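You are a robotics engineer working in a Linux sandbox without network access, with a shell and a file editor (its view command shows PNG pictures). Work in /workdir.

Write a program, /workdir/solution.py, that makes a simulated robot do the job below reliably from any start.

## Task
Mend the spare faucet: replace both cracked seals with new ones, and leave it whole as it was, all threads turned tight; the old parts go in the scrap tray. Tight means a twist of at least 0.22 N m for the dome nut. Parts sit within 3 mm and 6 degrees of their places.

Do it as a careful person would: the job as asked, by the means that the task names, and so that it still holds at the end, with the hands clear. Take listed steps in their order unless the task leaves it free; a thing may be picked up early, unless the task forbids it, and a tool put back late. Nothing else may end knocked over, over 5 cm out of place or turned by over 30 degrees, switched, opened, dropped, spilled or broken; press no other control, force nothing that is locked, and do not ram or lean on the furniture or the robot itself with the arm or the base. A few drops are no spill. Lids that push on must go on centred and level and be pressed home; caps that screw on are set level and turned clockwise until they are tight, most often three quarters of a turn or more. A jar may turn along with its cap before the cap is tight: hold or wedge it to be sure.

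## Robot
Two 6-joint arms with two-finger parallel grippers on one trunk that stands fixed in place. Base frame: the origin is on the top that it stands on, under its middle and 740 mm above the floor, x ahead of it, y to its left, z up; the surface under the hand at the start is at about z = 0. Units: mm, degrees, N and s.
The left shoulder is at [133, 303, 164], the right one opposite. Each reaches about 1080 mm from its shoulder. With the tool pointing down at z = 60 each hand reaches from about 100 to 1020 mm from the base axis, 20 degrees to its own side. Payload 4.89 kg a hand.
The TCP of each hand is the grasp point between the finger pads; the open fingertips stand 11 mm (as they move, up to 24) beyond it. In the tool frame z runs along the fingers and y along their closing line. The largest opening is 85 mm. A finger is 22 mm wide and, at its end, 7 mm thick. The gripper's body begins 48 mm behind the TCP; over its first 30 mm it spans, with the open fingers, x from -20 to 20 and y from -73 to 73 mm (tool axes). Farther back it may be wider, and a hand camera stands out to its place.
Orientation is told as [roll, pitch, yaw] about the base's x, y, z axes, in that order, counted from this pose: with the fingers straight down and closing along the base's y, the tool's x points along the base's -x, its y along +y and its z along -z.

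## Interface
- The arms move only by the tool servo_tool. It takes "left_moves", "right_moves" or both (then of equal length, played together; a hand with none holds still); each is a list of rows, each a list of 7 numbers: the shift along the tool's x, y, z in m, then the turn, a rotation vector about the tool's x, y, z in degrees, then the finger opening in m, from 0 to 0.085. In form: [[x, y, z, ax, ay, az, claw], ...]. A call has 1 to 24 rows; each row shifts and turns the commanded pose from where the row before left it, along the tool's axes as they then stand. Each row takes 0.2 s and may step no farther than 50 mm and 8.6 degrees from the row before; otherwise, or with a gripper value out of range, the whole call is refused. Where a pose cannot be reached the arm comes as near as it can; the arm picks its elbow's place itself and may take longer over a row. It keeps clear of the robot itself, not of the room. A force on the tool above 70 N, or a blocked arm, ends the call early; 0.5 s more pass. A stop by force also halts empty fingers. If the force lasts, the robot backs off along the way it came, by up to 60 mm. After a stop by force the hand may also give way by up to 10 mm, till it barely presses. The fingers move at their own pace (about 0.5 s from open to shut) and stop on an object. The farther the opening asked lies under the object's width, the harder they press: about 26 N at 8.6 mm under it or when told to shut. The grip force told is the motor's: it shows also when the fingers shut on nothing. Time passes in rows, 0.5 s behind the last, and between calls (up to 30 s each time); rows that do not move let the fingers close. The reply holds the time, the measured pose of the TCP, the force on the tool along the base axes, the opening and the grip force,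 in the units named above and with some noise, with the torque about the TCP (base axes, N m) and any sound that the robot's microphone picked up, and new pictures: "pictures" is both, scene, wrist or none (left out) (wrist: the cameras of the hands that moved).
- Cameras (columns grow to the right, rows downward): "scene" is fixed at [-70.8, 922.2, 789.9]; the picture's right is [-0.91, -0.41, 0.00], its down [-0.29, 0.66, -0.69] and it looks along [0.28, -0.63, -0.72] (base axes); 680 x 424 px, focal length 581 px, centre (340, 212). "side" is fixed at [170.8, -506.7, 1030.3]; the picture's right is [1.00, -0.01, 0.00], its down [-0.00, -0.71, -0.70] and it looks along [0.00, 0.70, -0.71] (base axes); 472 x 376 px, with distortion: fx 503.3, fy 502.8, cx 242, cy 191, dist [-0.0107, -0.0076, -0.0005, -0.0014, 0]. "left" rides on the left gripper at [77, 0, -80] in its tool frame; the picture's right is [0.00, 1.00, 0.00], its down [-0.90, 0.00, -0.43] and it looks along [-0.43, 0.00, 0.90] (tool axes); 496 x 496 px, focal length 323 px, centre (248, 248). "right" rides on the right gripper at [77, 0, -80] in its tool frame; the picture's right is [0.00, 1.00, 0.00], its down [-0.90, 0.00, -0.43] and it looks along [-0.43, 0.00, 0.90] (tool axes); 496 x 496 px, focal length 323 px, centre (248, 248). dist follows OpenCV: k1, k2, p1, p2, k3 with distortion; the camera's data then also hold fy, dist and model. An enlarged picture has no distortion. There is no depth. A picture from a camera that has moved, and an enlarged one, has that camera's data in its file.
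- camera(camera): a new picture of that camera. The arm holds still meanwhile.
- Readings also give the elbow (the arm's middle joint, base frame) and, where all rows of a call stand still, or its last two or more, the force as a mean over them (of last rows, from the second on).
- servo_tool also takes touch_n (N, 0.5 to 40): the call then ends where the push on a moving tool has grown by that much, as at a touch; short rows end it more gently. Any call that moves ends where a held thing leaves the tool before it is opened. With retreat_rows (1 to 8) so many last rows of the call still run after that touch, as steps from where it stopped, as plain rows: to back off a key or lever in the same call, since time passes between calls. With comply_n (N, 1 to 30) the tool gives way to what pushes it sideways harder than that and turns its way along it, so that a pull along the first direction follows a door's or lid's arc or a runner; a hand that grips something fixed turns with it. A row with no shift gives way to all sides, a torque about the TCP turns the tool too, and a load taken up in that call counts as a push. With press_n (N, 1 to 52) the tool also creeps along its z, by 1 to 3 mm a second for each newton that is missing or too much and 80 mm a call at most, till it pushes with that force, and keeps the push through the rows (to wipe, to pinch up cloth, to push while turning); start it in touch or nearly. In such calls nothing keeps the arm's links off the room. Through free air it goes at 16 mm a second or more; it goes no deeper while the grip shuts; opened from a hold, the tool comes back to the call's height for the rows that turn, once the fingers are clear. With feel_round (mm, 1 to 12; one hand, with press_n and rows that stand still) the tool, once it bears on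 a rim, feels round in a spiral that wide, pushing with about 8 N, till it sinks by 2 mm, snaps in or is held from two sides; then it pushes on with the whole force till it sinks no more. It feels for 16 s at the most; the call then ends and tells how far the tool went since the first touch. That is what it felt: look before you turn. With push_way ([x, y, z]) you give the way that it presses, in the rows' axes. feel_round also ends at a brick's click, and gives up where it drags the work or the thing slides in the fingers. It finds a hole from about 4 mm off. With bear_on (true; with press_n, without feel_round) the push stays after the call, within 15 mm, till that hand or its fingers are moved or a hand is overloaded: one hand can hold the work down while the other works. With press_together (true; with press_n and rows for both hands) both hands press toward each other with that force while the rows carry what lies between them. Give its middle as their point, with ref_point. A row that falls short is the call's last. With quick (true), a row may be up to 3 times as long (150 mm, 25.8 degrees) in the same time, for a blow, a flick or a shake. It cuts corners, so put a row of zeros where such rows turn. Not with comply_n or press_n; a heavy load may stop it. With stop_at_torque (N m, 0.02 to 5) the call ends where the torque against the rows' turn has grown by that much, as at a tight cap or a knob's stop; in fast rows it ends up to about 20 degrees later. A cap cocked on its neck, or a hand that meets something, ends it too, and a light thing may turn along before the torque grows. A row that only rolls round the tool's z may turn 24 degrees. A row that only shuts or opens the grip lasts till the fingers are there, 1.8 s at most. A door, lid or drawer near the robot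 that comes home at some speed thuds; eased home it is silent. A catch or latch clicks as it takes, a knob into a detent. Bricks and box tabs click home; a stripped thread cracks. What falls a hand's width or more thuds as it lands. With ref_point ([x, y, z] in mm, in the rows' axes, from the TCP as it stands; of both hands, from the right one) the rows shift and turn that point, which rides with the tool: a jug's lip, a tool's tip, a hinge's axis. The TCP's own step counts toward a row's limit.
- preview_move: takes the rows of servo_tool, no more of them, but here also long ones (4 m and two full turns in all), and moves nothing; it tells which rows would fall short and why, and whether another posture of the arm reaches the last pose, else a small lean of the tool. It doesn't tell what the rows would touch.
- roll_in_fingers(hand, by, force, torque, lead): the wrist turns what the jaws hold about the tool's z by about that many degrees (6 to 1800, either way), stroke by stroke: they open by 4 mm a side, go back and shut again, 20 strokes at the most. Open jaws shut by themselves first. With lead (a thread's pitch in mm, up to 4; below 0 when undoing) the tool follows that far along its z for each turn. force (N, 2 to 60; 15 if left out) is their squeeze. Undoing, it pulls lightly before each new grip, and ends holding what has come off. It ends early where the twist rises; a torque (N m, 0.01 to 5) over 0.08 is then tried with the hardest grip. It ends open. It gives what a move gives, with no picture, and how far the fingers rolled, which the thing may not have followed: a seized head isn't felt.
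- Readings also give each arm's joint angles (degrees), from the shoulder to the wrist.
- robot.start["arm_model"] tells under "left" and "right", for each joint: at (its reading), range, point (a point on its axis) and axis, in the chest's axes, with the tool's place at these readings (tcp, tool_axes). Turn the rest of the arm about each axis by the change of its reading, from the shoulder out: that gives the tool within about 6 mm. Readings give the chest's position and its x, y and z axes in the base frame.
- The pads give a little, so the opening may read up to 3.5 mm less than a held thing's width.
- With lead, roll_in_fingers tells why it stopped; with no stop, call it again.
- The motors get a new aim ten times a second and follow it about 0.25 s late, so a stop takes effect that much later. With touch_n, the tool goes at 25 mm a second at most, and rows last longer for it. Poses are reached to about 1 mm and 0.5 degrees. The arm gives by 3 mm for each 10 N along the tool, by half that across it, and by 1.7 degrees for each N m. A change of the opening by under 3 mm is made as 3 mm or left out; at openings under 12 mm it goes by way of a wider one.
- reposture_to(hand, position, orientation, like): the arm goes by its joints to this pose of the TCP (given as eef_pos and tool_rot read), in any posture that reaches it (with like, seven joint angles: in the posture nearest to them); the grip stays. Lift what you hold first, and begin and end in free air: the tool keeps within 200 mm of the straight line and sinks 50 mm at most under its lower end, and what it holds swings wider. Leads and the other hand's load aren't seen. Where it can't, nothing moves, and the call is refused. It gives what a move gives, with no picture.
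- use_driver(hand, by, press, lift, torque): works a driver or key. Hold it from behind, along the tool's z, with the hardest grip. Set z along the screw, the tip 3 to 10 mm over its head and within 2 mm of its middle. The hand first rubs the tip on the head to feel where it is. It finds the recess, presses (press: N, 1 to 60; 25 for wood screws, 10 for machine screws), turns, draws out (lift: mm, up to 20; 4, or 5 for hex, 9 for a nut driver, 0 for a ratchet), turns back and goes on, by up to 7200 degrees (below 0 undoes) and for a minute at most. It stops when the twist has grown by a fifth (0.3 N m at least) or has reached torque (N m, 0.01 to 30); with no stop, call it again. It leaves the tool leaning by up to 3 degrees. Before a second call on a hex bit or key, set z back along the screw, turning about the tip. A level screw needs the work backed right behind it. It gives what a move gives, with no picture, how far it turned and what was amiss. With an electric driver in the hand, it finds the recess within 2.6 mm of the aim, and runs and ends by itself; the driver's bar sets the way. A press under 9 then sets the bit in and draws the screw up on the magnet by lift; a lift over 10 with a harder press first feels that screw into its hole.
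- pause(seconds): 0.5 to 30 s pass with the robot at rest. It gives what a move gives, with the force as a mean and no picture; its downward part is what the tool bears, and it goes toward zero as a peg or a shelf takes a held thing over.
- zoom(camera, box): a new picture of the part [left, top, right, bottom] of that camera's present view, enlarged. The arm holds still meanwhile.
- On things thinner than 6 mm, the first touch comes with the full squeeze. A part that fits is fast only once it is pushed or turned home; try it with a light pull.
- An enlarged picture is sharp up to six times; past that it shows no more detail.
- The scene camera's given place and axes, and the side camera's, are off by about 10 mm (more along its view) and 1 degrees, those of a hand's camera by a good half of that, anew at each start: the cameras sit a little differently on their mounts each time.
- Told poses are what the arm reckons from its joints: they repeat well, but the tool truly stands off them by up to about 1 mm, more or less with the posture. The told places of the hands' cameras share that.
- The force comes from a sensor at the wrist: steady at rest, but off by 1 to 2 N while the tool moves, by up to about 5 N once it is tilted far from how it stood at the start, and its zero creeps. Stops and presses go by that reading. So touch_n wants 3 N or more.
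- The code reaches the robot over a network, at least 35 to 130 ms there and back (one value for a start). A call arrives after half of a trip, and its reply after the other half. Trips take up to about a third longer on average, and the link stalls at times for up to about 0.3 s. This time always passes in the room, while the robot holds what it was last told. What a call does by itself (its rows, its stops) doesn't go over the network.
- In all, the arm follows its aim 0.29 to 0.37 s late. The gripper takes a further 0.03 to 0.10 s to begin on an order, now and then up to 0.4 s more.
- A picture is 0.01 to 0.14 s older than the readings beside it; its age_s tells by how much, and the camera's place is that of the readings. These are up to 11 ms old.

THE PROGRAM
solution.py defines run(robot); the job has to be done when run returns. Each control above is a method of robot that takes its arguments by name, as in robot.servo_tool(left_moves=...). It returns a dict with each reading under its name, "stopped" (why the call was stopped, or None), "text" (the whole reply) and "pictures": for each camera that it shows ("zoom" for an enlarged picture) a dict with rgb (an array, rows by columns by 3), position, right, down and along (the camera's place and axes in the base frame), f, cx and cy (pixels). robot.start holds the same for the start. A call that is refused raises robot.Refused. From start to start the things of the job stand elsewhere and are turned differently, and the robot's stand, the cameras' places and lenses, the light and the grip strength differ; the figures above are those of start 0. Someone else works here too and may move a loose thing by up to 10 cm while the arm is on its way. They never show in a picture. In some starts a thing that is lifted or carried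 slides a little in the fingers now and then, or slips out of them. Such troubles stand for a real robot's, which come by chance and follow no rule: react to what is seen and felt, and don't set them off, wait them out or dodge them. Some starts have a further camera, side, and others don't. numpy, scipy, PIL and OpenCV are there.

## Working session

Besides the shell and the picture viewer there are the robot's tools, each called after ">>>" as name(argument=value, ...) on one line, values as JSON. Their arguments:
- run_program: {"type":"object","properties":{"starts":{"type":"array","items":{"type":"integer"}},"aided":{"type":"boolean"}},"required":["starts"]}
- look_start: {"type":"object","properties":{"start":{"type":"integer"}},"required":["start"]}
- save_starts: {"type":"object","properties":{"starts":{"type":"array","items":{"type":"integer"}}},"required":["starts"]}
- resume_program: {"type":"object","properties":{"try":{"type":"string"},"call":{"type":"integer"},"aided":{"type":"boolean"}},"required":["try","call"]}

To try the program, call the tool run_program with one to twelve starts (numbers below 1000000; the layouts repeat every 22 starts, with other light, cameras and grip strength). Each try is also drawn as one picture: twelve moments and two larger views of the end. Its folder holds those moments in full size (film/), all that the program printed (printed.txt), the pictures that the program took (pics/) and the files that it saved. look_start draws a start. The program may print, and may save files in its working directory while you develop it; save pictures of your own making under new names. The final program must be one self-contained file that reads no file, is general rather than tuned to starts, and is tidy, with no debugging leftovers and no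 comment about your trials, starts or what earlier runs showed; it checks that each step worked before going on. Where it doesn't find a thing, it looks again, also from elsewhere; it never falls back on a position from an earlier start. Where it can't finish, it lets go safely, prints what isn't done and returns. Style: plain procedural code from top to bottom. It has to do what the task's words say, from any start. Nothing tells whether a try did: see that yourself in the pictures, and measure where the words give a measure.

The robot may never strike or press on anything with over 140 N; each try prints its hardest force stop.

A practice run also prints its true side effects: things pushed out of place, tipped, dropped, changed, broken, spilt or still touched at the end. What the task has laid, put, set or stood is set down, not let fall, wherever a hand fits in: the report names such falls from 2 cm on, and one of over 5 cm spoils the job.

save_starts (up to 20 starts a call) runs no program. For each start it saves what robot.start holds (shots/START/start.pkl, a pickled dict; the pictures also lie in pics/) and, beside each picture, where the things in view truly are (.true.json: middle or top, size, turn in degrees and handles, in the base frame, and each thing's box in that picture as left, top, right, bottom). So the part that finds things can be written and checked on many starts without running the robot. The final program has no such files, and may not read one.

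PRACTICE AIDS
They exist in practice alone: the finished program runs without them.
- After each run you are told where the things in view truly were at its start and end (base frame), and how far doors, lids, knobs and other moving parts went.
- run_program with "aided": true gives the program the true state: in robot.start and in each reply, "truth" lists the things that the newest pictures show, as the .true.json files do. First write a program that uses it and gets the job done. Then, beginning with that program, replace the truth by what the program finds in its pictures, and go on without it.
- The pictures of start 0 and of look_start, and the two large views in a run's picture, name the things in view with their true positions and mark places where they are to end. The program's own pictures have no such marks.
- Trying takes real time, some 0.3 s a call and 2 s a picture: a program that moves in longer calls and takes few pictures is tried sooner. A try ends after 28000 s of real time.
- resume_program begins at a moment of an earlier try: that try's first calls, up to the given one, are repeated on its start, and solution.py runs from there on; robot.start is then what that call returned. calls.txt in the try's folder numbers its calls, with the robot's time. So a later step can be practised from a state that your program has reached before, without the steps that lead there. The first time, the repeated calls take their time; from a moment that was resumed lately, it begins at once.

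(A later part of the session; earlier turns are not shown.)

```bash
cd /workdir && cat src/task.py
```

```text
# ---------------------------------------------------------------- carrying and setting down

def hold_on(name, tilt=0, flip=0, lean=0, reach=17, point=None):
    """The tool's pose in a thing's frame: astride its grip point, tilted about its x axis and leaned along it."""
    kind = KINDS[name]
    axes = turn(Y, -kind.slope) @ turn(X, tilt) @ turn(Y, lean) @ downward(flip)
    return (kind.grip if point is None else point) - reach * axes[:, 2], axes


def usual_hold(name, roll=0):
    """The hold with which a thing is taken up from the table, as it lies at this roll."""
    kind = KINDS[name]
    if roll:
        return hold_on(name, np.sign(roll) * kind.lies[roll].tilts[0] - roll, kind.flips[0])
    return S.spout_hold if name == 'spout' else (23.5 * Z, downward(0))


def load_of(name, hold=None):
    """A thing in the fingers: its shape in the tool's frame, and the roll and hold with which it is set down."""
    hold = hold or usual_hold(name)
    return SimpleNamespace(name=name, shape=placed(KINDS[name].shape, *inverse(hold)), roll=0, hold=hold)


def lift_load(load, step=15):
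    """Lift what the fingers have closed on: straight up, or where that is tight the way the hand came."""
    S.load = load
    S.room.pop(load.name, None)
    del S.places[load.name][-1:]
    check_load()
    ends = shifted(S.aim, 50 * Z), drawn_back(shifted(S.aim, 15 * Z), 40)
    move(max(ends, key=lambda pose: min(3 * MARGIN, clearance(pose, S.opening))), step)
    check_load()


def release():
    width, S.load = S.now['left_gripper_width'], None
    fingers(width + 5)
    fingers(width + 13)


def lay_down(pose, slack):
    """Set the load down where it touches, not more than the slack above the pose, and draw the open hand off it."""
    travel(shifted(pose, 50 * Z))
    move(shifted(pose, 24 * Z), 20)
    touched = feel(shifted(pose, 8 * Z), 4, 4) or any(feel(shifted(pose, up * Z), 3, 2) for up in (-8, -30))
    if tool_pose()[0][2] > pose[0][2] + 4:
        touched = feel(shifted(pose, -15 * Z), 9, 2)
    check_load()
    log('laid at', tool_pose()[0][2] - pose[0][2])  # DEV
    if not touched or tool_pose()[0][2] > pose[0][2] + slack:
        raise Trouble(f'the {S.load.name} did not come to rest')
    name = S.load.name
    release()
    if 'seal' in name:
        fingers(44)
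    back_off(50)


def park():
    """Set the load down on bare table near the faucet, where the hand has room to take it up again."""
    def room(option):
        frame = lying(load.name, *option, load.roll)
        body = placed(KINDS[load.name].shape, *frame) + [0, 0, 0, 22]
        apart = gap(body, things) - 10
        if apart < MARGIN or not bare_table(body):
            return -np.inf
        poses = [within(frame, hold) for hold in (load.hold, usual_hold(load.name, load.roll))]
        return min(apart, *(clearance(shifted(pose, up * Z), 54) * (4 if pose[1][2, 2] > -0.9 else 1)
                            for pose in poses for up in (0, 60)))
    load, yaws = S.load, yaws_from_here(30)
    things = np.vstack(list(S.room.values()) + [[[*place, 35]] for place in S.places['new seal']])
    spot, yaw = roomiest([(S.post + reach * heading(way), yaw) for reach in range(140, 400, 30)
                          for way in range(105, -106, -15) for yaw in yaws], room, 45)
    log('park', load.name, spot, yaw)  # DEV
    S.bare[np.linalg.norm(TABLE_CELLS - spot, axis=1) < 25] = False
    lay_down(within(lying(load.name, spot, yaw, load.roll), load.hold), 24)
    note_loose(load.name, spot, yaw, load.roll)


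def come_astride(pose):
    """From some way back, bring the open fingers down both sides of a thing."""
    move(drawn_back(pose, 32))
    if feel(pose, 5, 5) and np.linalg.norm(tool_pose()[0] - pose[0]) > 4:
        raise Trouble('the fingers came down on something')


def room_astride(pose, opening, ignore=()):
    """The room that the hand has as it comes astride a fallen thing. The fingertips may just meet the table."""
    return min(lowest(placed(hand_shape(opening)[0], *pose)) + MARGIN + 2,
               *(clearance(drawn_back(pose, back), opening, ignore) for back in (0, 30, 60)))


def take_up(pose, opening, squeeze):
    fingers(opening)
    travel(drawn_back(pose, 60))
    come_astride(pose)
    fingers(squeeze)


def roll_over(name, fit):
    """Take up a fallen thing with a tilted hand, and set it down almost a quarter turn nearer to upright.
    Where there is no room for that hand, the thing is only carried to a better place."""
    def pose_for(tilt, lean, yaw, flip):
        return within(lying(name, fit.origin, yaw, fit.roll), hold_on(name, side * tilt - fit.roll, flip, lean))
    kind, lie, side = KINDS[name], KINDS[name].lies[fit.roll], np.sign(fit.roll)
    yaws = yaws_from_here() if (name, fit.roll) == ('nut', 180) else [fit.yaw]
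    options = [*product(lie.tilts[:1], (0, 15, -15), yaws, kind.flips),
               *product((0, 15, -15, -30), (0, 15, -15, 30, -30, 42, -42), yaws, kind.flips)]
    option = roomiest(options, lambda option: room_astride(pose_for(*option), kind.opening, (name,)), MARGIN)
    tilt, lean, _, flip = option
    log('roll over', option)  # DEV
    take_up(pose_for(*option), kind.opening, kind.squeeze)
    load = load_of(name, hold_on(name, side * tilt - fit.roll, flip, lean))
    load.roll = fit.roll
    if tilt == lie.tilts[0]:
        load.roll, load.hold = lie.onto, hold_on(name, side * lie.tilts[1] - lie.onto, flip, lean)
    lift_load(load)
    park()


def find_upright(name, wanted=lambda fit: True):
    for _ in range(5):
        fit = find(name, wanted)
        if fit.roll == 0:
            return fit
        roll_over(name, fit)
    raise Trouble(f'the {name} does not stay upright')


def table_grip(point, height, opening, ignore=(), leans=(0,), reach=0.0):
    """A pose with room for the hand, in which the point 'reach' beyond the TCP is at this height over the place.
    Where there is none, the fingers may brush past the tray or the faucet."""
    def room(pose, passed=ignore):
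        return min(clearance(shifted(pose, up * Z), opening, passed) for up in (0, 50, 80))
    tight = []
    for lean in leans:
        axes = [downward(yaw, sign * lean) for yaw in yaws_from_here() for sign in ((1, -1) if lean else (1,))]
        poses = [(at_height(point, height) - reach * frame[:, 2], frame) for frame in axes]
        if max(map(room, poses)) > MARGIN:
            return roomiest(poses, room, 4 * MARGIN)
        tight += poses
    return roomiest(tight, lambda pose: min(room(pose) + 2 * MARGIN, room(pose, ('tray', 'faucet'))), MARGIN)


def get_clear():
    """After a mishap, set down what is held and take the open hand out of the way."""
    for _ in range(3):
        with suppress(Trouble, S.robot.Refused):
            check_load()
            if S.load and not feel(shifted(S.aim, max(0, STUD_TOP + 70 - S.aim[0][2]) * Z), 25, 5):
                park()
    with suppress(Trouble, S.robot.Refused):
        if S.load:
            S.places[S.load.name].append(at_height(S.aim[0], 0))
            feel((at_height(S.aim[0], 15), S.aim[1]), 4, 5)
    with suppress(Trouble, S.robot.Refused):
        if S.now['left_gripper_force'] > 1.5 or S.load:
            release()
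        if S.aim[0][2] < 200:
            back_off(50)
            rise(max(0, 230 - S.aim[0][2]))


# ---------------------------------------------------------------- at the post

def axis_grip(height, yaw, lean=0.0):
    """The pose with the fingertips at this height and the pads, 8 mm from their ends, on the post's axis."""
    axes = downward(yaw, lean)
    return at_height(S.post, height + 8) - (fingertip(40) - 8) * axes[:, 2], axes


def ring_axes(seat, across=None):
    """Upright tool axes with room to take the fingers down the post to this seat, closing across a line if given."""
    def room(axes):
        return min(clearance((at_height(S.post, height), axes), 46, ('post', 'faucet'))
                   for height in (seat + 21, seat + 50, STUD_TOP + 50))
    options = [downward(yaw) for yaw in yaws_from_here()]
    if across is not None:
        options.sort(key=lambda axes: abs(axes[:, 1] @ across))
    outward = np.cross(Z, heading(bearing(S.post - S.shoulder)))
    return roomiest([turn(outward, lean) @ axes for lean in (0, 2, 4) for axes in options], room, 14)


def come_over(pose):
    travel(shifted(pose, (STUD_TOP + 55 - pose[0][2]) * Z))
    move(shifted(pose, (STUD_TOP + 45 - pose[0][2]) * Z))


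def come_round(pose):
    """Bring the open fingers down round the post."""
    come_over(pose)
    if feel(pose, 8, 5):
        raise Trouble('the fingers did not pass down the post')


def leave_post():
    move((at_height(S.aim[0], STUD_TOP + 55), S.aim[1]))


def feel_stack(seat, push=4.0):
    """The height at which the fingertips, straddling the post, come down on what lies round it."""
    fingers(29)
    feel((at_height(S.post, seat - 5 + fingertip(29)), S.aim[1]), push, 4)
    height = tool_pose()[0][2] - fingertip(29)
    log('stack', height)  # DEV
    rise(5)
    return height


def stack_height(seat):
    """How high the parts on the post reach, where that is not below the seat."""
    come_over((S.post, ring_axes(seat)))
    height = feel_stack(seat)
    leave_post()
    return height


def grip_fixed(least, most):
    """Grip something that is fixed, and give way to it along the closing line."""
    free = rest()
    fingers(0)
    for _ in range(4):
        push = (rest() - free) @ S.aim[1][:, 1]
        if abs(push) < 1.5:
            break
        play([[0, np.clip(push / 7, -3, 3) / 1000, 0, 0, 0, 0]])
    if not holds(least, most):
        raise Trouble('the fingers found no hold on the faucet')


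def centre_on_stud():
    """Touch the stud from four sides with what hangs round it, and end midway."""
    point, axes = tool_pose()
    for way in (heading(tool_yaw() + 90), heading(tool_yaw())):
        ends = []
        for side in (1, -1):
            feel((point + side * 7 * way, axes), 3, 1)
            ends.append((tool_pose()[0] - point) @ way)
        log('probe', ends)  # DEV
        point = point + np.mean(ends) * way
        move((point, axes), 2)


def slide_home(height):
    """Take what hangs round the post down it till the tool is at this height, and tell how far short it ends."""
    for push in (5, 6, 9, 12):
        feel((at_height(S.aim[0], height - 3), S.aim[1]), push, 3.5)
        short = tool_pose()[0][2] - height
        log('slid to', short)  # DEV
        if short < 3.5:
            break
        rise(3)
        centre_on_stud()
    return short


# ---------------------------------------------------------------- the nut

def grip_nut():
    """Grip the nut on its thread, and learn from that where the post is."""
    grip_fixed(37, 43)
    across = at_height(S.aim[1][:, 1], 0)
    S.post = S.post + (tool_pose()[0] - S.post) @ across * across
    log('post', S.post)  # DEV


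def leaned_sweep():
    """The least lean of the tool that lets it turn the nut with the spout at home, and the yaws of that stroke."""
    best = 0, 0, 0
    for lean in (0, 12, -12, 20, -20, 26, -26, 32, -32, 38, -38):
        low, high = clear_sweep(lambda yaw: min(
            clearance(shifted(axis_grip(NUT_FOOT, yaw, lean), up * Z), 54, ('post',)) for up in (0, 50)))
        if high - low > best[2] - best[1]:
            best = lean, low, high
        if high - low >= 60:
            break
    lean, low, high = best
    if high - low < 20:
        raise Trouble('there is no room to turn the nut')
    spare = max(0, high - low - 60) / 2
    return lean, low + spare, high - spare


def swing_tool(angle, pitch=0.0, step=3.0, **options):
    """Turn the tool about the post's axis, anticlockwise from above, and follow a thread of that pitch."""
    angles = np.linspace(0, angle, int(abs(angle) / step) + 2)[1:]
    return follow([swung(S.aim, S.post, part, pitch * part / 360) for part in angles], **options)


def twist_on_post():
    """The twist about the post's axis that the tool bears."""
    push = rest()
    return S.now['left_torque'][2] + np.cross(tool_pose()[0] - S.post, push)[2] / 1000


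def loosen_nut():
    """Ease the nut till the spout can swivel under it."""
    lean, low, high = leaned_sweep()
    log('loosen', lean, low, high)  # DEV
    fingers(62)
    eased = 0
    come_round(axis_grip(NUT_FOOT, low, lean))
    for _ in range(8):
        grip_nut()
        swing_tool(high - low, THREAD_PITCH)
        twists = [abs(twist_on_post()) for _ in range(3)]
        log('twist', twists)  # DEV
        eased += high - low
        fingers(54)
        if eased >= 100 and max(twists) < 0.2:
            return leave_post()
        swing_tool(low - high, step=8)
    raise Trouble('the nut does not come loose')


def nut_sweep():
    """The range of yaws in which the upright hand can turn the nut."""
    low, high = clear_sweep(lambda yaw: clearance(axis_grip(NUT_FOOT + 1, yaw), 54, ('post',)))
    spare = max(0, high - low - 216) / 2
    if high - low < 40:
        raise Trouble('there is no room to turn the nut')
    return low + spare, high - spare


def wind_to(yaw, sweep, height):
    """Open the fingers round the nut and roll them to a new yaw within the sweep."""
    fingers(54)
    middle = np.mean(sweep)
    roll_tool(wrap(tool_yaw() - middle) + middle - yaw)
    move(axis_grip(height, yaw))


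def unscrew_nut():
    low, high = sweep = nut_sweep()
    height = NUT_FOOT + 0.5
    fingers(60)
    come_round(axis_grip(height, low + min(90, high - low)))
    grip_nut()
    for _ in range(int(2000 / (high - low))):
        wind_to(low, sweep, height)
        grip_nut()
        roll_tool(low - high, THREAD_PITCH)
        height += THREAD_PITCH * (high - low) / 360
        if not feel(shifted(S.aim, 4 * Z), 5, 1):
            return lift_load(load_of('nut'), 8)
    raise Trouble('the nut does not come off')


def nut_top():
    """The height at which the shut fingertips come down on the dome."""
    pose = at_height(S.post, NUT_FOOT + NUT_HEIGHT + fingertip(0)), ring_axes(UPPER_SEAT)
    come_over(pose)
    fingers(0)
    if not feel(shifted(pose, -6 * Z), 4, 1):
        raise Trouble('the nut is not on the post')
    height = tool_pose()[0][2] - fingertip(0)
    log('nut top', height, force())  # DEV
    leave_post()
    return height


def take_nut_off():
    if S.failures and stack_height(UPPER_SEAT) < STUD_TOP:
        return find('nut')
    unscrew_nut()
    park()


def fetch_nut():
    """Take the nut from the table, with a first grip across the second to bring it to the middle of the pads."""
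    def room(yaws):
        return min(clearance((at_height(fit.origin, height), downward(yaw)), 60, ('nut',))
                   for yaw in np.linspace(*yaws, 5) for height in (23.5, 85))
    fit = find_upright('nut')
    first, second = roomiest([(yaw, yaw + way) for way in (90, -90, 60, -60, 0) for yaw in yaws_from_here()], room)
    pose = within(lying('nut', fit.origin, first), usual_hold('nut'))
    fingers(60)
< truncated lines 380-488 >
...hold_on('spout', tilt, flip, 0, 10, TUBE_MIDDLE))


def swivel_way(goal):
    """Poses of the fingers round the tube from the spout's present yaw to the goal."""
    now = S.spout_yaw
    yaws = np.linspace(now, now + wrap(goal - now), int(abs(wrap(goal - now)) / 3) + 2)

    def way(first, last, flip):
        return [swivel_grip(yaw, tilt, flip) for yaw, tilt in zip(yaws, np.linspace(first, last, len(yaws)))]

    def room(option):
        poses, least = way(*option), []
        for index, back in [(0, 50), (-1, 50), (-1, 0)] + [(index, 0) for index in range(0, len(poses), 3)]:
            note_spout(yaws[index])
            least.append(clearance(drawn_back(poses[index], back), 38, ('spout',)))
        note_spout(now)
        return min(least)
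    tilts = range(-48, 49, 8)
    options = [(first, last, flip) for first in tilts for last in tilts for flip in (0, 180)
               if abs(first - last) <= abs(yaws[-1] - now)]
    option = roomiest(sorted(options, key=lambda option: abs(option[0]) + abs(option[1])), room, 16)
    log('swivel', now, goal, option, room(option))  # DEV
    return way(*option)


def held_yaw():
    """The yaw of the spout whose tube lies between the pads."""
    point, axes = tool_pose()
    centre = point + 10 * axes[:, 2] - at_height(S.post, HUB_FOOT)
    return bearing(centre + axes[:, 2] * (TUBE_MIDDLE[2] - centre[2]) / axes[2, 2])


def views_of_post():
    return [look_at(S.post + 70 * Z, 300, yaw + 20 * S.failures, tilt)
            for yaw, tilt in ((0, 15), (-90, 15), (180, -15))]


def straddle_tube(pose):
    fingers(38)
    travel(drawn_back(pose, 50))
    come_astride(pose)


def feel_spout():
    """The exact yaw of the spout, felt while the nut holds it."""
    if S.failures:
        measure_spout(views_of_post())
    straddle_tube(swivel_way(S.spout_yaw)[0])
    grip_fixed(17, 25)
    note_spout(held_yaw())
    log('felt', S.spout_yaw)  # DEV
    fingers(38)
    back_off(50)
    return S.spout_yaw


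def swivel_spout(goal):
    """Turn the loose spout by its tube."""
    if S.failures:
        measure_spout(views_of_post())
    way = swivel_way(goal)
    straddle_tube(way[0])
    fingers(24)
    del S.room['spout']
    try:
        stuck = follow(way[1:], touch_n=20)
        fingers(18)
    finally:
        note_spout(held_yaw())
    log('swivelled', S.spout_yaw, force())  # DEV
    if stuck or not holds(17, 25):
        raise Trouble('the spout does not swivel')
    fingers(38)
    back_off(50)


def retrieve_spout(fit):
    """Take a spout that has fallen onto the faucet by its tube, and lay it on the table. False if it is not there."""
    middle, close = fit.frame[0] + fit.frame[1] @ TUBE[2], []
    for tilt in (0, -15, 15):
        close.append(look_at(middle, 280, None, tilt, close))
    fit = refine_freely(close, fit.outline, fit.frame)
    log('fallen close', fit.score, fit.frame[0], Rotation.from_matrix(fit.frame[1]).as_euler('ZYX', degrees=True), true_place('spout', middle))  # DEV
    if fit.score < 0.44 or not may_be_fallen_spout(fit.frame):
        return False
    S.room.pop('spout', None)
    roll = max(KINDS['spout'].lies, key=lambda roll: turn(X, roll)[2] @ fit.frame[1][2])
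    holds_on_tube = [hold_on('spout', tilt - roll, flip, lean, 14, point) for tilt, point, lean, flip in product(
        (0, 20, -20, 40, -40), np.linspace(TUBE_GRIP, TUBE_MIDDLE, 5), (0, 20, -20), (0, 180))]
    hold = roomiest(holds_on_tube, lambda hold: room_astride(within(fit.frame, hold), 36), MARGIN)
    take_up(within(fit.frame, hold), 36, 0)
    load = load_of('spout', hold)
    load.roll = roll
    lift_load(load, 8)
    park()
    return True


def take_spout_off():
    """Lift the spout off and lay it aside. After a mishap it may hang anywhere on the post, or be off already."""
    height, dip = HUB_FOOT, SPOUT_SAG
    if S.failures:
        fingers(85)
        views = views_of_post()
        fit = fit_on_post(views, KINDS['spout'].lies[0].outline, range(50, 115, 3), range(2, 25, 4))
        fallen = fit_fallen_spout(views)
        log('fallen', fallen and (fallen.score, fallen.frame[0], Rotation.from_matrix(fallen.frame[1]).as_euler('ZYX', degrees=True)), true_place('spout', S.post))  # DEV
        if fallen and fallen.score > max(0.36, fit.score) and retrieve_spout(fallen):
            return
        if fit.score < 0.33:
            return find('spout')
        height, dip = fit.height, fit.dip
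        note_spout(fit.yaw, height)
    pose = within(spout_on_post(height, dip), S.spout_hold)
    fingers(44)
    travel(drawn_back(pose, 70))
    come_astride(pose)
    fingers(0)
    if not holds(*KINDS['spout'].widths):
        raise Trouble('the fingers found no hold on the spout')
    del S.room['spout']
    S.load = load_of('spout')
    move(within(spout_on_post(height + 1.5), S.spout_hold), 1)
    if feel(within(spout_on_post(STUD_TOP + 5), S.spout_hold), 15, 4):
        check_load()
        raise Trouble('the spout sticks on the post')
    rise(25)
    check_load()
    park()


def fetch_spout():
    """Take the spout with the hold that suits the post. Where there is no room for that, first lay it elsewhere."""
    def room(hold):
        return min(clearance(drawn_back(within(frame, hold), back), 54, ('spout',)) for back in (0, 70))
    others = [hold_on('spout', 0, flip, lean, 9) for lean in (10, 35, -10) for flip in (0, 180)]
    for _ in range(3):
        fit = find_upright('spout')
        frame = lying('spout', fit.origin, fit.yaw)
        hold = roomiest([S.spout_hold] + others, room, MARGIN)
        fingers(54)
        travel(drawn_back(within(frame, hold), 70))
        check_still_there('spout', fit)
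        come_astride(within(frame, hold))
        for opening in (18, 30, 18, 27, 0):
            fingers(opening)
        lift_load(load_of('spout', hold), 10)
        if hold is S.spout_hold:
            return
        park()
    raise Trouble('the spout cannot be taken the right way')


def press_spout_home():
    """A spout that has cocked on the post slides on when it is pressed on its hub."""
    over = at_height(S.post, STUD_TOP + 60), ring_axes(UPPER_SEAT)
    travel(over)
    top = feel_stack(UPPER_SEAT, 12)
    leave_post()
    if top > HUB_FOOT + HUB_HEIGHT + 3.5:
        raise Trouble('the spout does not go home')
    measure_spout(views_of_post())


def put_spout_on():
    if S.failures:
        take_spout_off()
    fetch_spout()
    S.spout_yaw = S.lift_yaw
    over = within(spout_on_post(STUD_TOP + 6), S.spout_hold)
    travel(shifted(over, 25 * Z))
    move(over, 15)
    move(over)
    log('held', named(S.robot.camera(camera='left').get('truth', []), 'swivel spout'))  # DEV
    if feel(shifted(over, -19 * Z), 3, 1.5):
        raise Trouble('the hub missed the post')
    centre_on_stud()
    short = slide_home(HUB_FOOT + S.spout_hold[0][2])
    check_load()
    if short > 38:
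        raise Trouble('the spout sticks on the post')
    S.load = None
    note_spout(S.spout_yaw, HUB_FOOT + max(short, 0))
    fingers(44)
    back_off(75)
    if short > 3.5:
        press_spout_home()


# ---------------------------------------------------------------- the seals

def pick_ring(name, wanted=lambda fit: True):
    """Take a seal from the table by its outside."""
    fit = find_upright(name, wanted)
    pose = table_grip(fit.origin, 5, 48, (), (0, 15, 25, 35, 45), fingertip(30) - 5)
    pose = shifted(pose, 11 * np.hypot(*pose[1][:2, 2]) * Z)
    fingers(48)
    travel(shifted(pose, 75 * Z))
    check_still_there(name, fit)
    move(shifted(pose, 30 * Z), 25)
    touched = feel(shifted(pose, 14 * Z), 4, 4) or feel(shifted(pose, -6 * Z), 3, 2)
    if touched and tool_pose()[0][2] > pose[0][2] + 5:
        raise Trouble('the fingers did not pass the seal')
    log('table at', tool_pose()[0][2] - pose[0][2], 'lean', np.degrees(np.arccos(-pose[1][2, 2])))  # DEV
    rise(2.8)
    fingers(22.5)
    lift_load(load_of(name, within(inverse(lying(name, fit.origin, tool_yaw())), S.aim)), 20)
    return fit


def pick_ring_upright(name, wanted=lambda fit: True):
    """A seal that only a leaning hand can reach, or that does not look flat, is first laid where there is room."""
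    for moved in range(3):
        fit = pick_ring(name, wanted)
        if S.load.hold[1][2, 2] < -0.99 and (moved or fit.score > 0.5):
            return
        park()
    raise Trouble(f'the {name} cannot be taken from above')


def in_tray(tray, point):
    return np.all(np.abs((point - tray.origin) @ turn(Z, tray.yaw))[:2] < TRAY_HALF - 14)


def find_tray():
    """The tray, with the places of the old seals in it."""
    tray = find('tray')
    tray.seals = [fit.origin for fit in sightings('old seal', tray.views, tray.origin, 60)
                  if in_tray(tray, fit.origin)]
    log('in tray', tray.seals)  # DEV
    return tray


def lay_in_tray(tray):
    """Set the seal down in the tray, beside what lies there and away from the arm's base."""
    spots = [tray.origin + turn(Z, tray.yaw) @ [x, y, 0] for x in (-23, 23) for y in (-6, 6)]
    spot = max(spots, key=lambda spot: (min([40] + [flat_distance(spot, seal) for seal in tray.seals]),
                                        flat_distance(spot, S.shoulder)))
    pose = table_grip(spot, TRAY_FLOOR + RING_HEIGHT / 2, 44, ('tray',), (0, 12, 22, 32, 42), fingertip(18) - 1)
    log('tray lean', np.degrees(np.arccos(-pose[1][2, 2])))  # DEV
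    lay_down(shifted(pose, 20 * np.hypot(*pose[1][:2, 2]) * Z), 8)


def scrap_old_seal(seat):
    """Pull the cracked seal off the post and carry it to the tray."""
    foot = stack_height(seat) - RING_HEIGHT if S.failures else seat
    if foot < seat - RING_HEIGHT / 2:
        return gather_old_seals(1 if seat == UPPER_SEAT else 2)
    tray, axes = find_tray(), ring_axes(seat)
    fingers(46)
    come_round((at_height(S.post, max(foot, seat) + 0.3 + fingertip(36)), axes))
    fingers(0)
    if not holds(32, 39):
        raise Trouble('the fingers found no seal on the post')
    if feel((at_height(S.post, STUD_TOP + 8), axes), 40, 5):
        raise Trouble('the fingers slid off the seal')
    S.load = load_of('old seal')
    follow(line(S.aim, (at_height(S.post, STUD_TOP + 32), axes), 3))
    leave_post()
    check_load()
    lay_in_tray(tray)


def gather_old_seals(count):
    """Make sure that so many old seals lie in the tray, and fetch any that has got elsewhere."""
    for _ in range(count + 1):
        tray = find_tray()
        if len(tray.seals) >= count:
            return
        pick_ring_upright('old seal', lambda fit: not in_tray(tray, fit.origin))
        lay_in_tray(tray)
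    raise Trouble('an old seal is not in the tray')


def slip_seal_on(seat):
    """Let the squeezed seal round itself on the stud, and take it down to its seat."""
    over = at_height(S.post, STUD_TOP + fingertip(22) + 5), ring_axes(seat)
    travel(shifted(over, 35 * Z))
    move(over, 18)
    check_load()
    S.load = None
    for opening, depth in ((22.5, 14), (26.5, 17), (30, 20)):
        S.opening = opening
        feel(shifted(over, -depth * Z), 20, 2.5)
        log('wedge', S.now['left_gripper_width'], S.now['left_gripper_force'], force(), bool(S.now['stopped']))  # DEV
        if S.now['left_gripper_width'] > 32:
            break
    return push_seal_down(seat)


def push_seal_down(seat):
    """Slide the seal between the fingers down the post, and tell how high its top then stands."""
    fingers(30.5)
    if holds(32, 39):
        slide_home(seat + fingertip(36) + 2)
    log('let go at', tool_pose()[0][2] - fingertip(36) - seat, S.now['left_gripper_width'])  # DEV
    fingers(46)
    rise(16)
    top = feel_stack(seat, 8)
    fingers(50)
    leave_post()
    return top


def fit_new_seal(seat):
    top = stack_height(seat) if S.failures else seat
    if top < seat + RING_HEIGHT / 2:
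        pick_ring_upright('new seal')
        top = slip_seal_on(seat)
    for _ in range(5):
        if top < seat + RING_HEIGHT / 2:
            S.places['new seal'].append(S.post)
            raise Trouble('the new seal missed the post')
        if top < seat + RING_HEIGHT + 2.5:
            return
        fingers(50)
        come_round((at_height(S.post, top - RING_HEIGHT + fingertip(36)), ring_axes(seat, S.aim[1][:, 1])))
        top = push_seal_down(seat)
    raise Trouble('the new seal does not go home')


# ---------------------------------------------------------------- the job

def note_spout_home():
    S.home = feel_spout()


def swing_spout_aside():
    """The spout at home bars the arm's way over the post, so it is swivelled aside under the eased nut."""
    S.lift_yaw, S.spout_hold = plan_spout_lift()
    swivel_spout(S.lift_yaw)
    S.eased_top = nut_top()


def close_faucet():
    """Swivel the spout back to where it was, and tighten the nut on it."""
    if S.failures:
        measure_spout(views_of_post())
        loosen_nut()
    swivel_spout(S.home + 1)
    tighten_nut()
    if abs(wrap(feel_spout() - S.home)) > 4:
        raise Trouble('the spout turned with the nut')


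JOB = (('take the right arm aside', park_right_arm), ('get the left arm ready', unfold_left_arm),
       ('look over the table', survey), ('find the scrap tray', find_tray),
       ('note where the spout points', note_spout_home), ('ease the dome nut', loosen_nut),
       ('swivel the spout aside', swing_spout_aside), ('take the dome nut off', take_nut_off),
       ('scrap the upper cracked seal', lambda: scrap_old_seal(UPPER_SEAT)), ('take the spout off', take_spout_off),
       ('scrap the lower cracked seal', lambda: scrap_old_seal(LOWER_SEAT)),
       ('fit the lower new seal', lambda: fit_new_seal(LOWER_SEAT)), ('put the spout on', put_spout_on),
       ('fit the upper new seal', lambda: fit_new_seal(UPPER_SEAT)), ('put the dome nut on', put_nut_on),
       ('tighten the dome nut', close_faucet), ('check the scrap tray', lambda: gather_old_seals(2)),
       ('take the hand away', get_clear))


def attempt(name, step):
    """Do a step, and begin it anew after a mishap. True if it worked."""
    for failures in range(6):
        S.failures = failures
        log('==', name, failures, S.now['time_s'])  # DEV
        try:
            step()
            return True
        except (Trouble, S.robot.Refused) as trouble:
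            print(f'Trying to {name}: {trouble}')
            log('TROUBLE', trouble, tool_pose()[0])  # DEV
            get_clear()
    return False


def run(robot):
    S.robot, S.now, S.opening, S.load = robot, robot.start, 85.0, None
    S.room, S.places, S.views = {}, defaultdict(list), []
    S.mount_error, S.bare = np.zeros(6), np.zeros(len(TABLE_CELLS), bool)
    S.shoulder = np.add(robot.start['chest position'], robot.start['arm_model']['left']['point'][0])
    S.aim = tool_pose()
    note_surroundings()
    for index, (name, step) in enumerate(JOB):
        if not attempt(name, step):
            print('Not done:', '; '.join(name for name, _ in JOB[index:]))
            return
    print('The faucet is mended.')
```

```bash
cd /workdir && sed -n 368,492p src/task.py
```

```text
    park()


def fetch_nut():
    """Take the nut from the table, with a first grip across the second to bring it to the middle of the pads."""
    def room(yaws):
        return min(clearance((at_height(fit.origin, height), downward(yaw)), 60, ('nut',))
                   for yaw in np.linspace(*yaws, 5) for height in (23.5, 85))
    fit = find_upright('nut')
    first, second = roomiest([(yaw, yaw + way) for way in (90, -90, 60, -60, 0) for yaw in yaws_from_here()], room)
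    pose = within(lying('nut', fit.origin, first), usual_hold('nut'))
    fingers(60)
    travel(drawn_back(pose, 60))
    check_still_there('nut', fit)
    come_astride(pose)
    fingers(36)
    fingers(60)
    roll_tool(first - second)
    fingers(25)
    lift_load(load_of('nut'))


def run_nut_down(angle, sweep):
    """Turn the nut that the fingers hold on the stud by this angle, in strokes from the high end of the sweep."""
    low, high = sweep
    while angle > 0:
        stuck = roll_tool(min(angle, high - low), press_n=4, stop_at_torque=0.2)
        log('stroke', tool_pose()[0], S.now['left_torque'], force(), bool(S.now['stopped']))  # DEV
        angle = 0 if stuck else angle - (high - low)
        if angle > 0:
            wind_to(high, sweep, max(tool_pose()[0][2] - fingertip(40), NUT_FOOT + 0.5))
            fingers(0)
    fingers(54)
    leave_post()


def set_nut_on_stud(pose):
    """Bring the nut down to the start of its thread. If it lands on the stud's end, feel round for the way in."""
    def is_on():
        check_load()
        log('nut met the stud at', tool_pose()[0] - pose[0])  # DEV
        return tool_pose()[0][2] < pose[0][2] + 9
    travel(shifted(pose, 40 * Z))
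    move(shifted(pose, 18 * Z))
    feel(pose, 4, 1.5)
    if not is_on():
        play([[0] * 6] * 2, press_n=6, feel_round=4)
        S.aim = tool_pose()
        if not is_on():
            raise Trouble('the nut does not go over the stud')
        S.load = None
        fingers(54)
        move((at_height(pose[0], S.aim[0][2]), pose[1]))
        fingers(25)
    S.load = None


def put_nut_on():
    """Run the nut down to about where it was eased to, so that the spout can still swivel."""
    if S.failures and stack_height(UPPER_SEAT) > STUD_TOP:
        take_nut_off()
    fetch_nut()
    sweep = nut_sweep()
    pose, proud = axis_grip(NUT_FOOT + 0.5, sweep[1]), 3.0
    set_nut_on_stud(pose)
    for _ in range(4):
        run_nut_down(360 * (proud - 0.4) / THREAD_PITCH, sweep)
        proud = nut_top() - S.eased_top
        if proud < 0.9:
            return
        fingers(54)
        come_round(shifted(pose, proud * Z))
        grip_nut()
    raise Trouble('the nut does not run down its thread')


def tighten_nut():
    """Turn the nut in strokes till it has withstood the twist asked for three times."""
    lean, low, high = leaned_sweep()
    fingers(54)
    come_round(axis_grip(NUT_FOOT, high, lean))
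    firm = 0
    for _ in range(int(1000 / (high - low))):
        grip_nut()
        resisted = swing_tool(low - high, stop_at_torque=TIGHTEN_TO)
        left = wrap(tool_yaw() - low)
        log('tighten', resisted, left, force())  # DEV
        if resisted:
            swing_tool(-left)
        firm += resisted
        log('  then', [twist_on_post() for _ in range(3)])  # DEV
        fingers(54)
        log('nut yaw', resisted, [t['yaw'] for t in named(S.robot.camera(camera='left').get('truth', []), 'dome nut')])  # DEV
        if firm == 3:
            return leave_post()
        swing_tool(high - low, step=8)
        move(axis_grip(NUT_FOOT, high, lean))
    raise Trouble('the nut does not get tight')


# ---------------------------------------------------------------- the spout

def plan_spout_lift():
    """The yaw, nearest to its own, and the hold at which the spout can be lifted and leaves the arm room."""
    def room(option):
        note_spout(option[0])
        over = np.sort([clearance(axis_grip(UPPER_SEAT, yaw), 54, ('post', 'spout')) for yaw in range(0, 360, 30)])
        del S.room['spout']
        return min(over[6], *(clearance(within(spout_on_post(HUB_FOOT + up), option[1]), 40, ('post', 'faucet'),
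                                        load_of('spout', option[1]).shape) for up in (0, 45, 90)))
    now = S.spout_yaw
    try:
        return roomiest([(S.home + offset, hold_on('spout', lean=lean, reach=9)) for lean in (TUBE_SLOPE, 13)
                         for offset in range(0, 100, 3)], room, 16)
    finally:
        note_spout(now)


def swivel_grip(yaw, tilt, flip):
    """The pose in which the fingers straddle the outer half of the tube, tilted about it."""
    return within((at_height(S.post, HUB_FOOT), turn(Z, yaw)), hold_on('spout', tilt, flip, 0, 10, TUBE_MIDDLE))


def swivel_way(goal):
    """Poses of the fingers round the tube from the spout's present yaw to the goal."""
```

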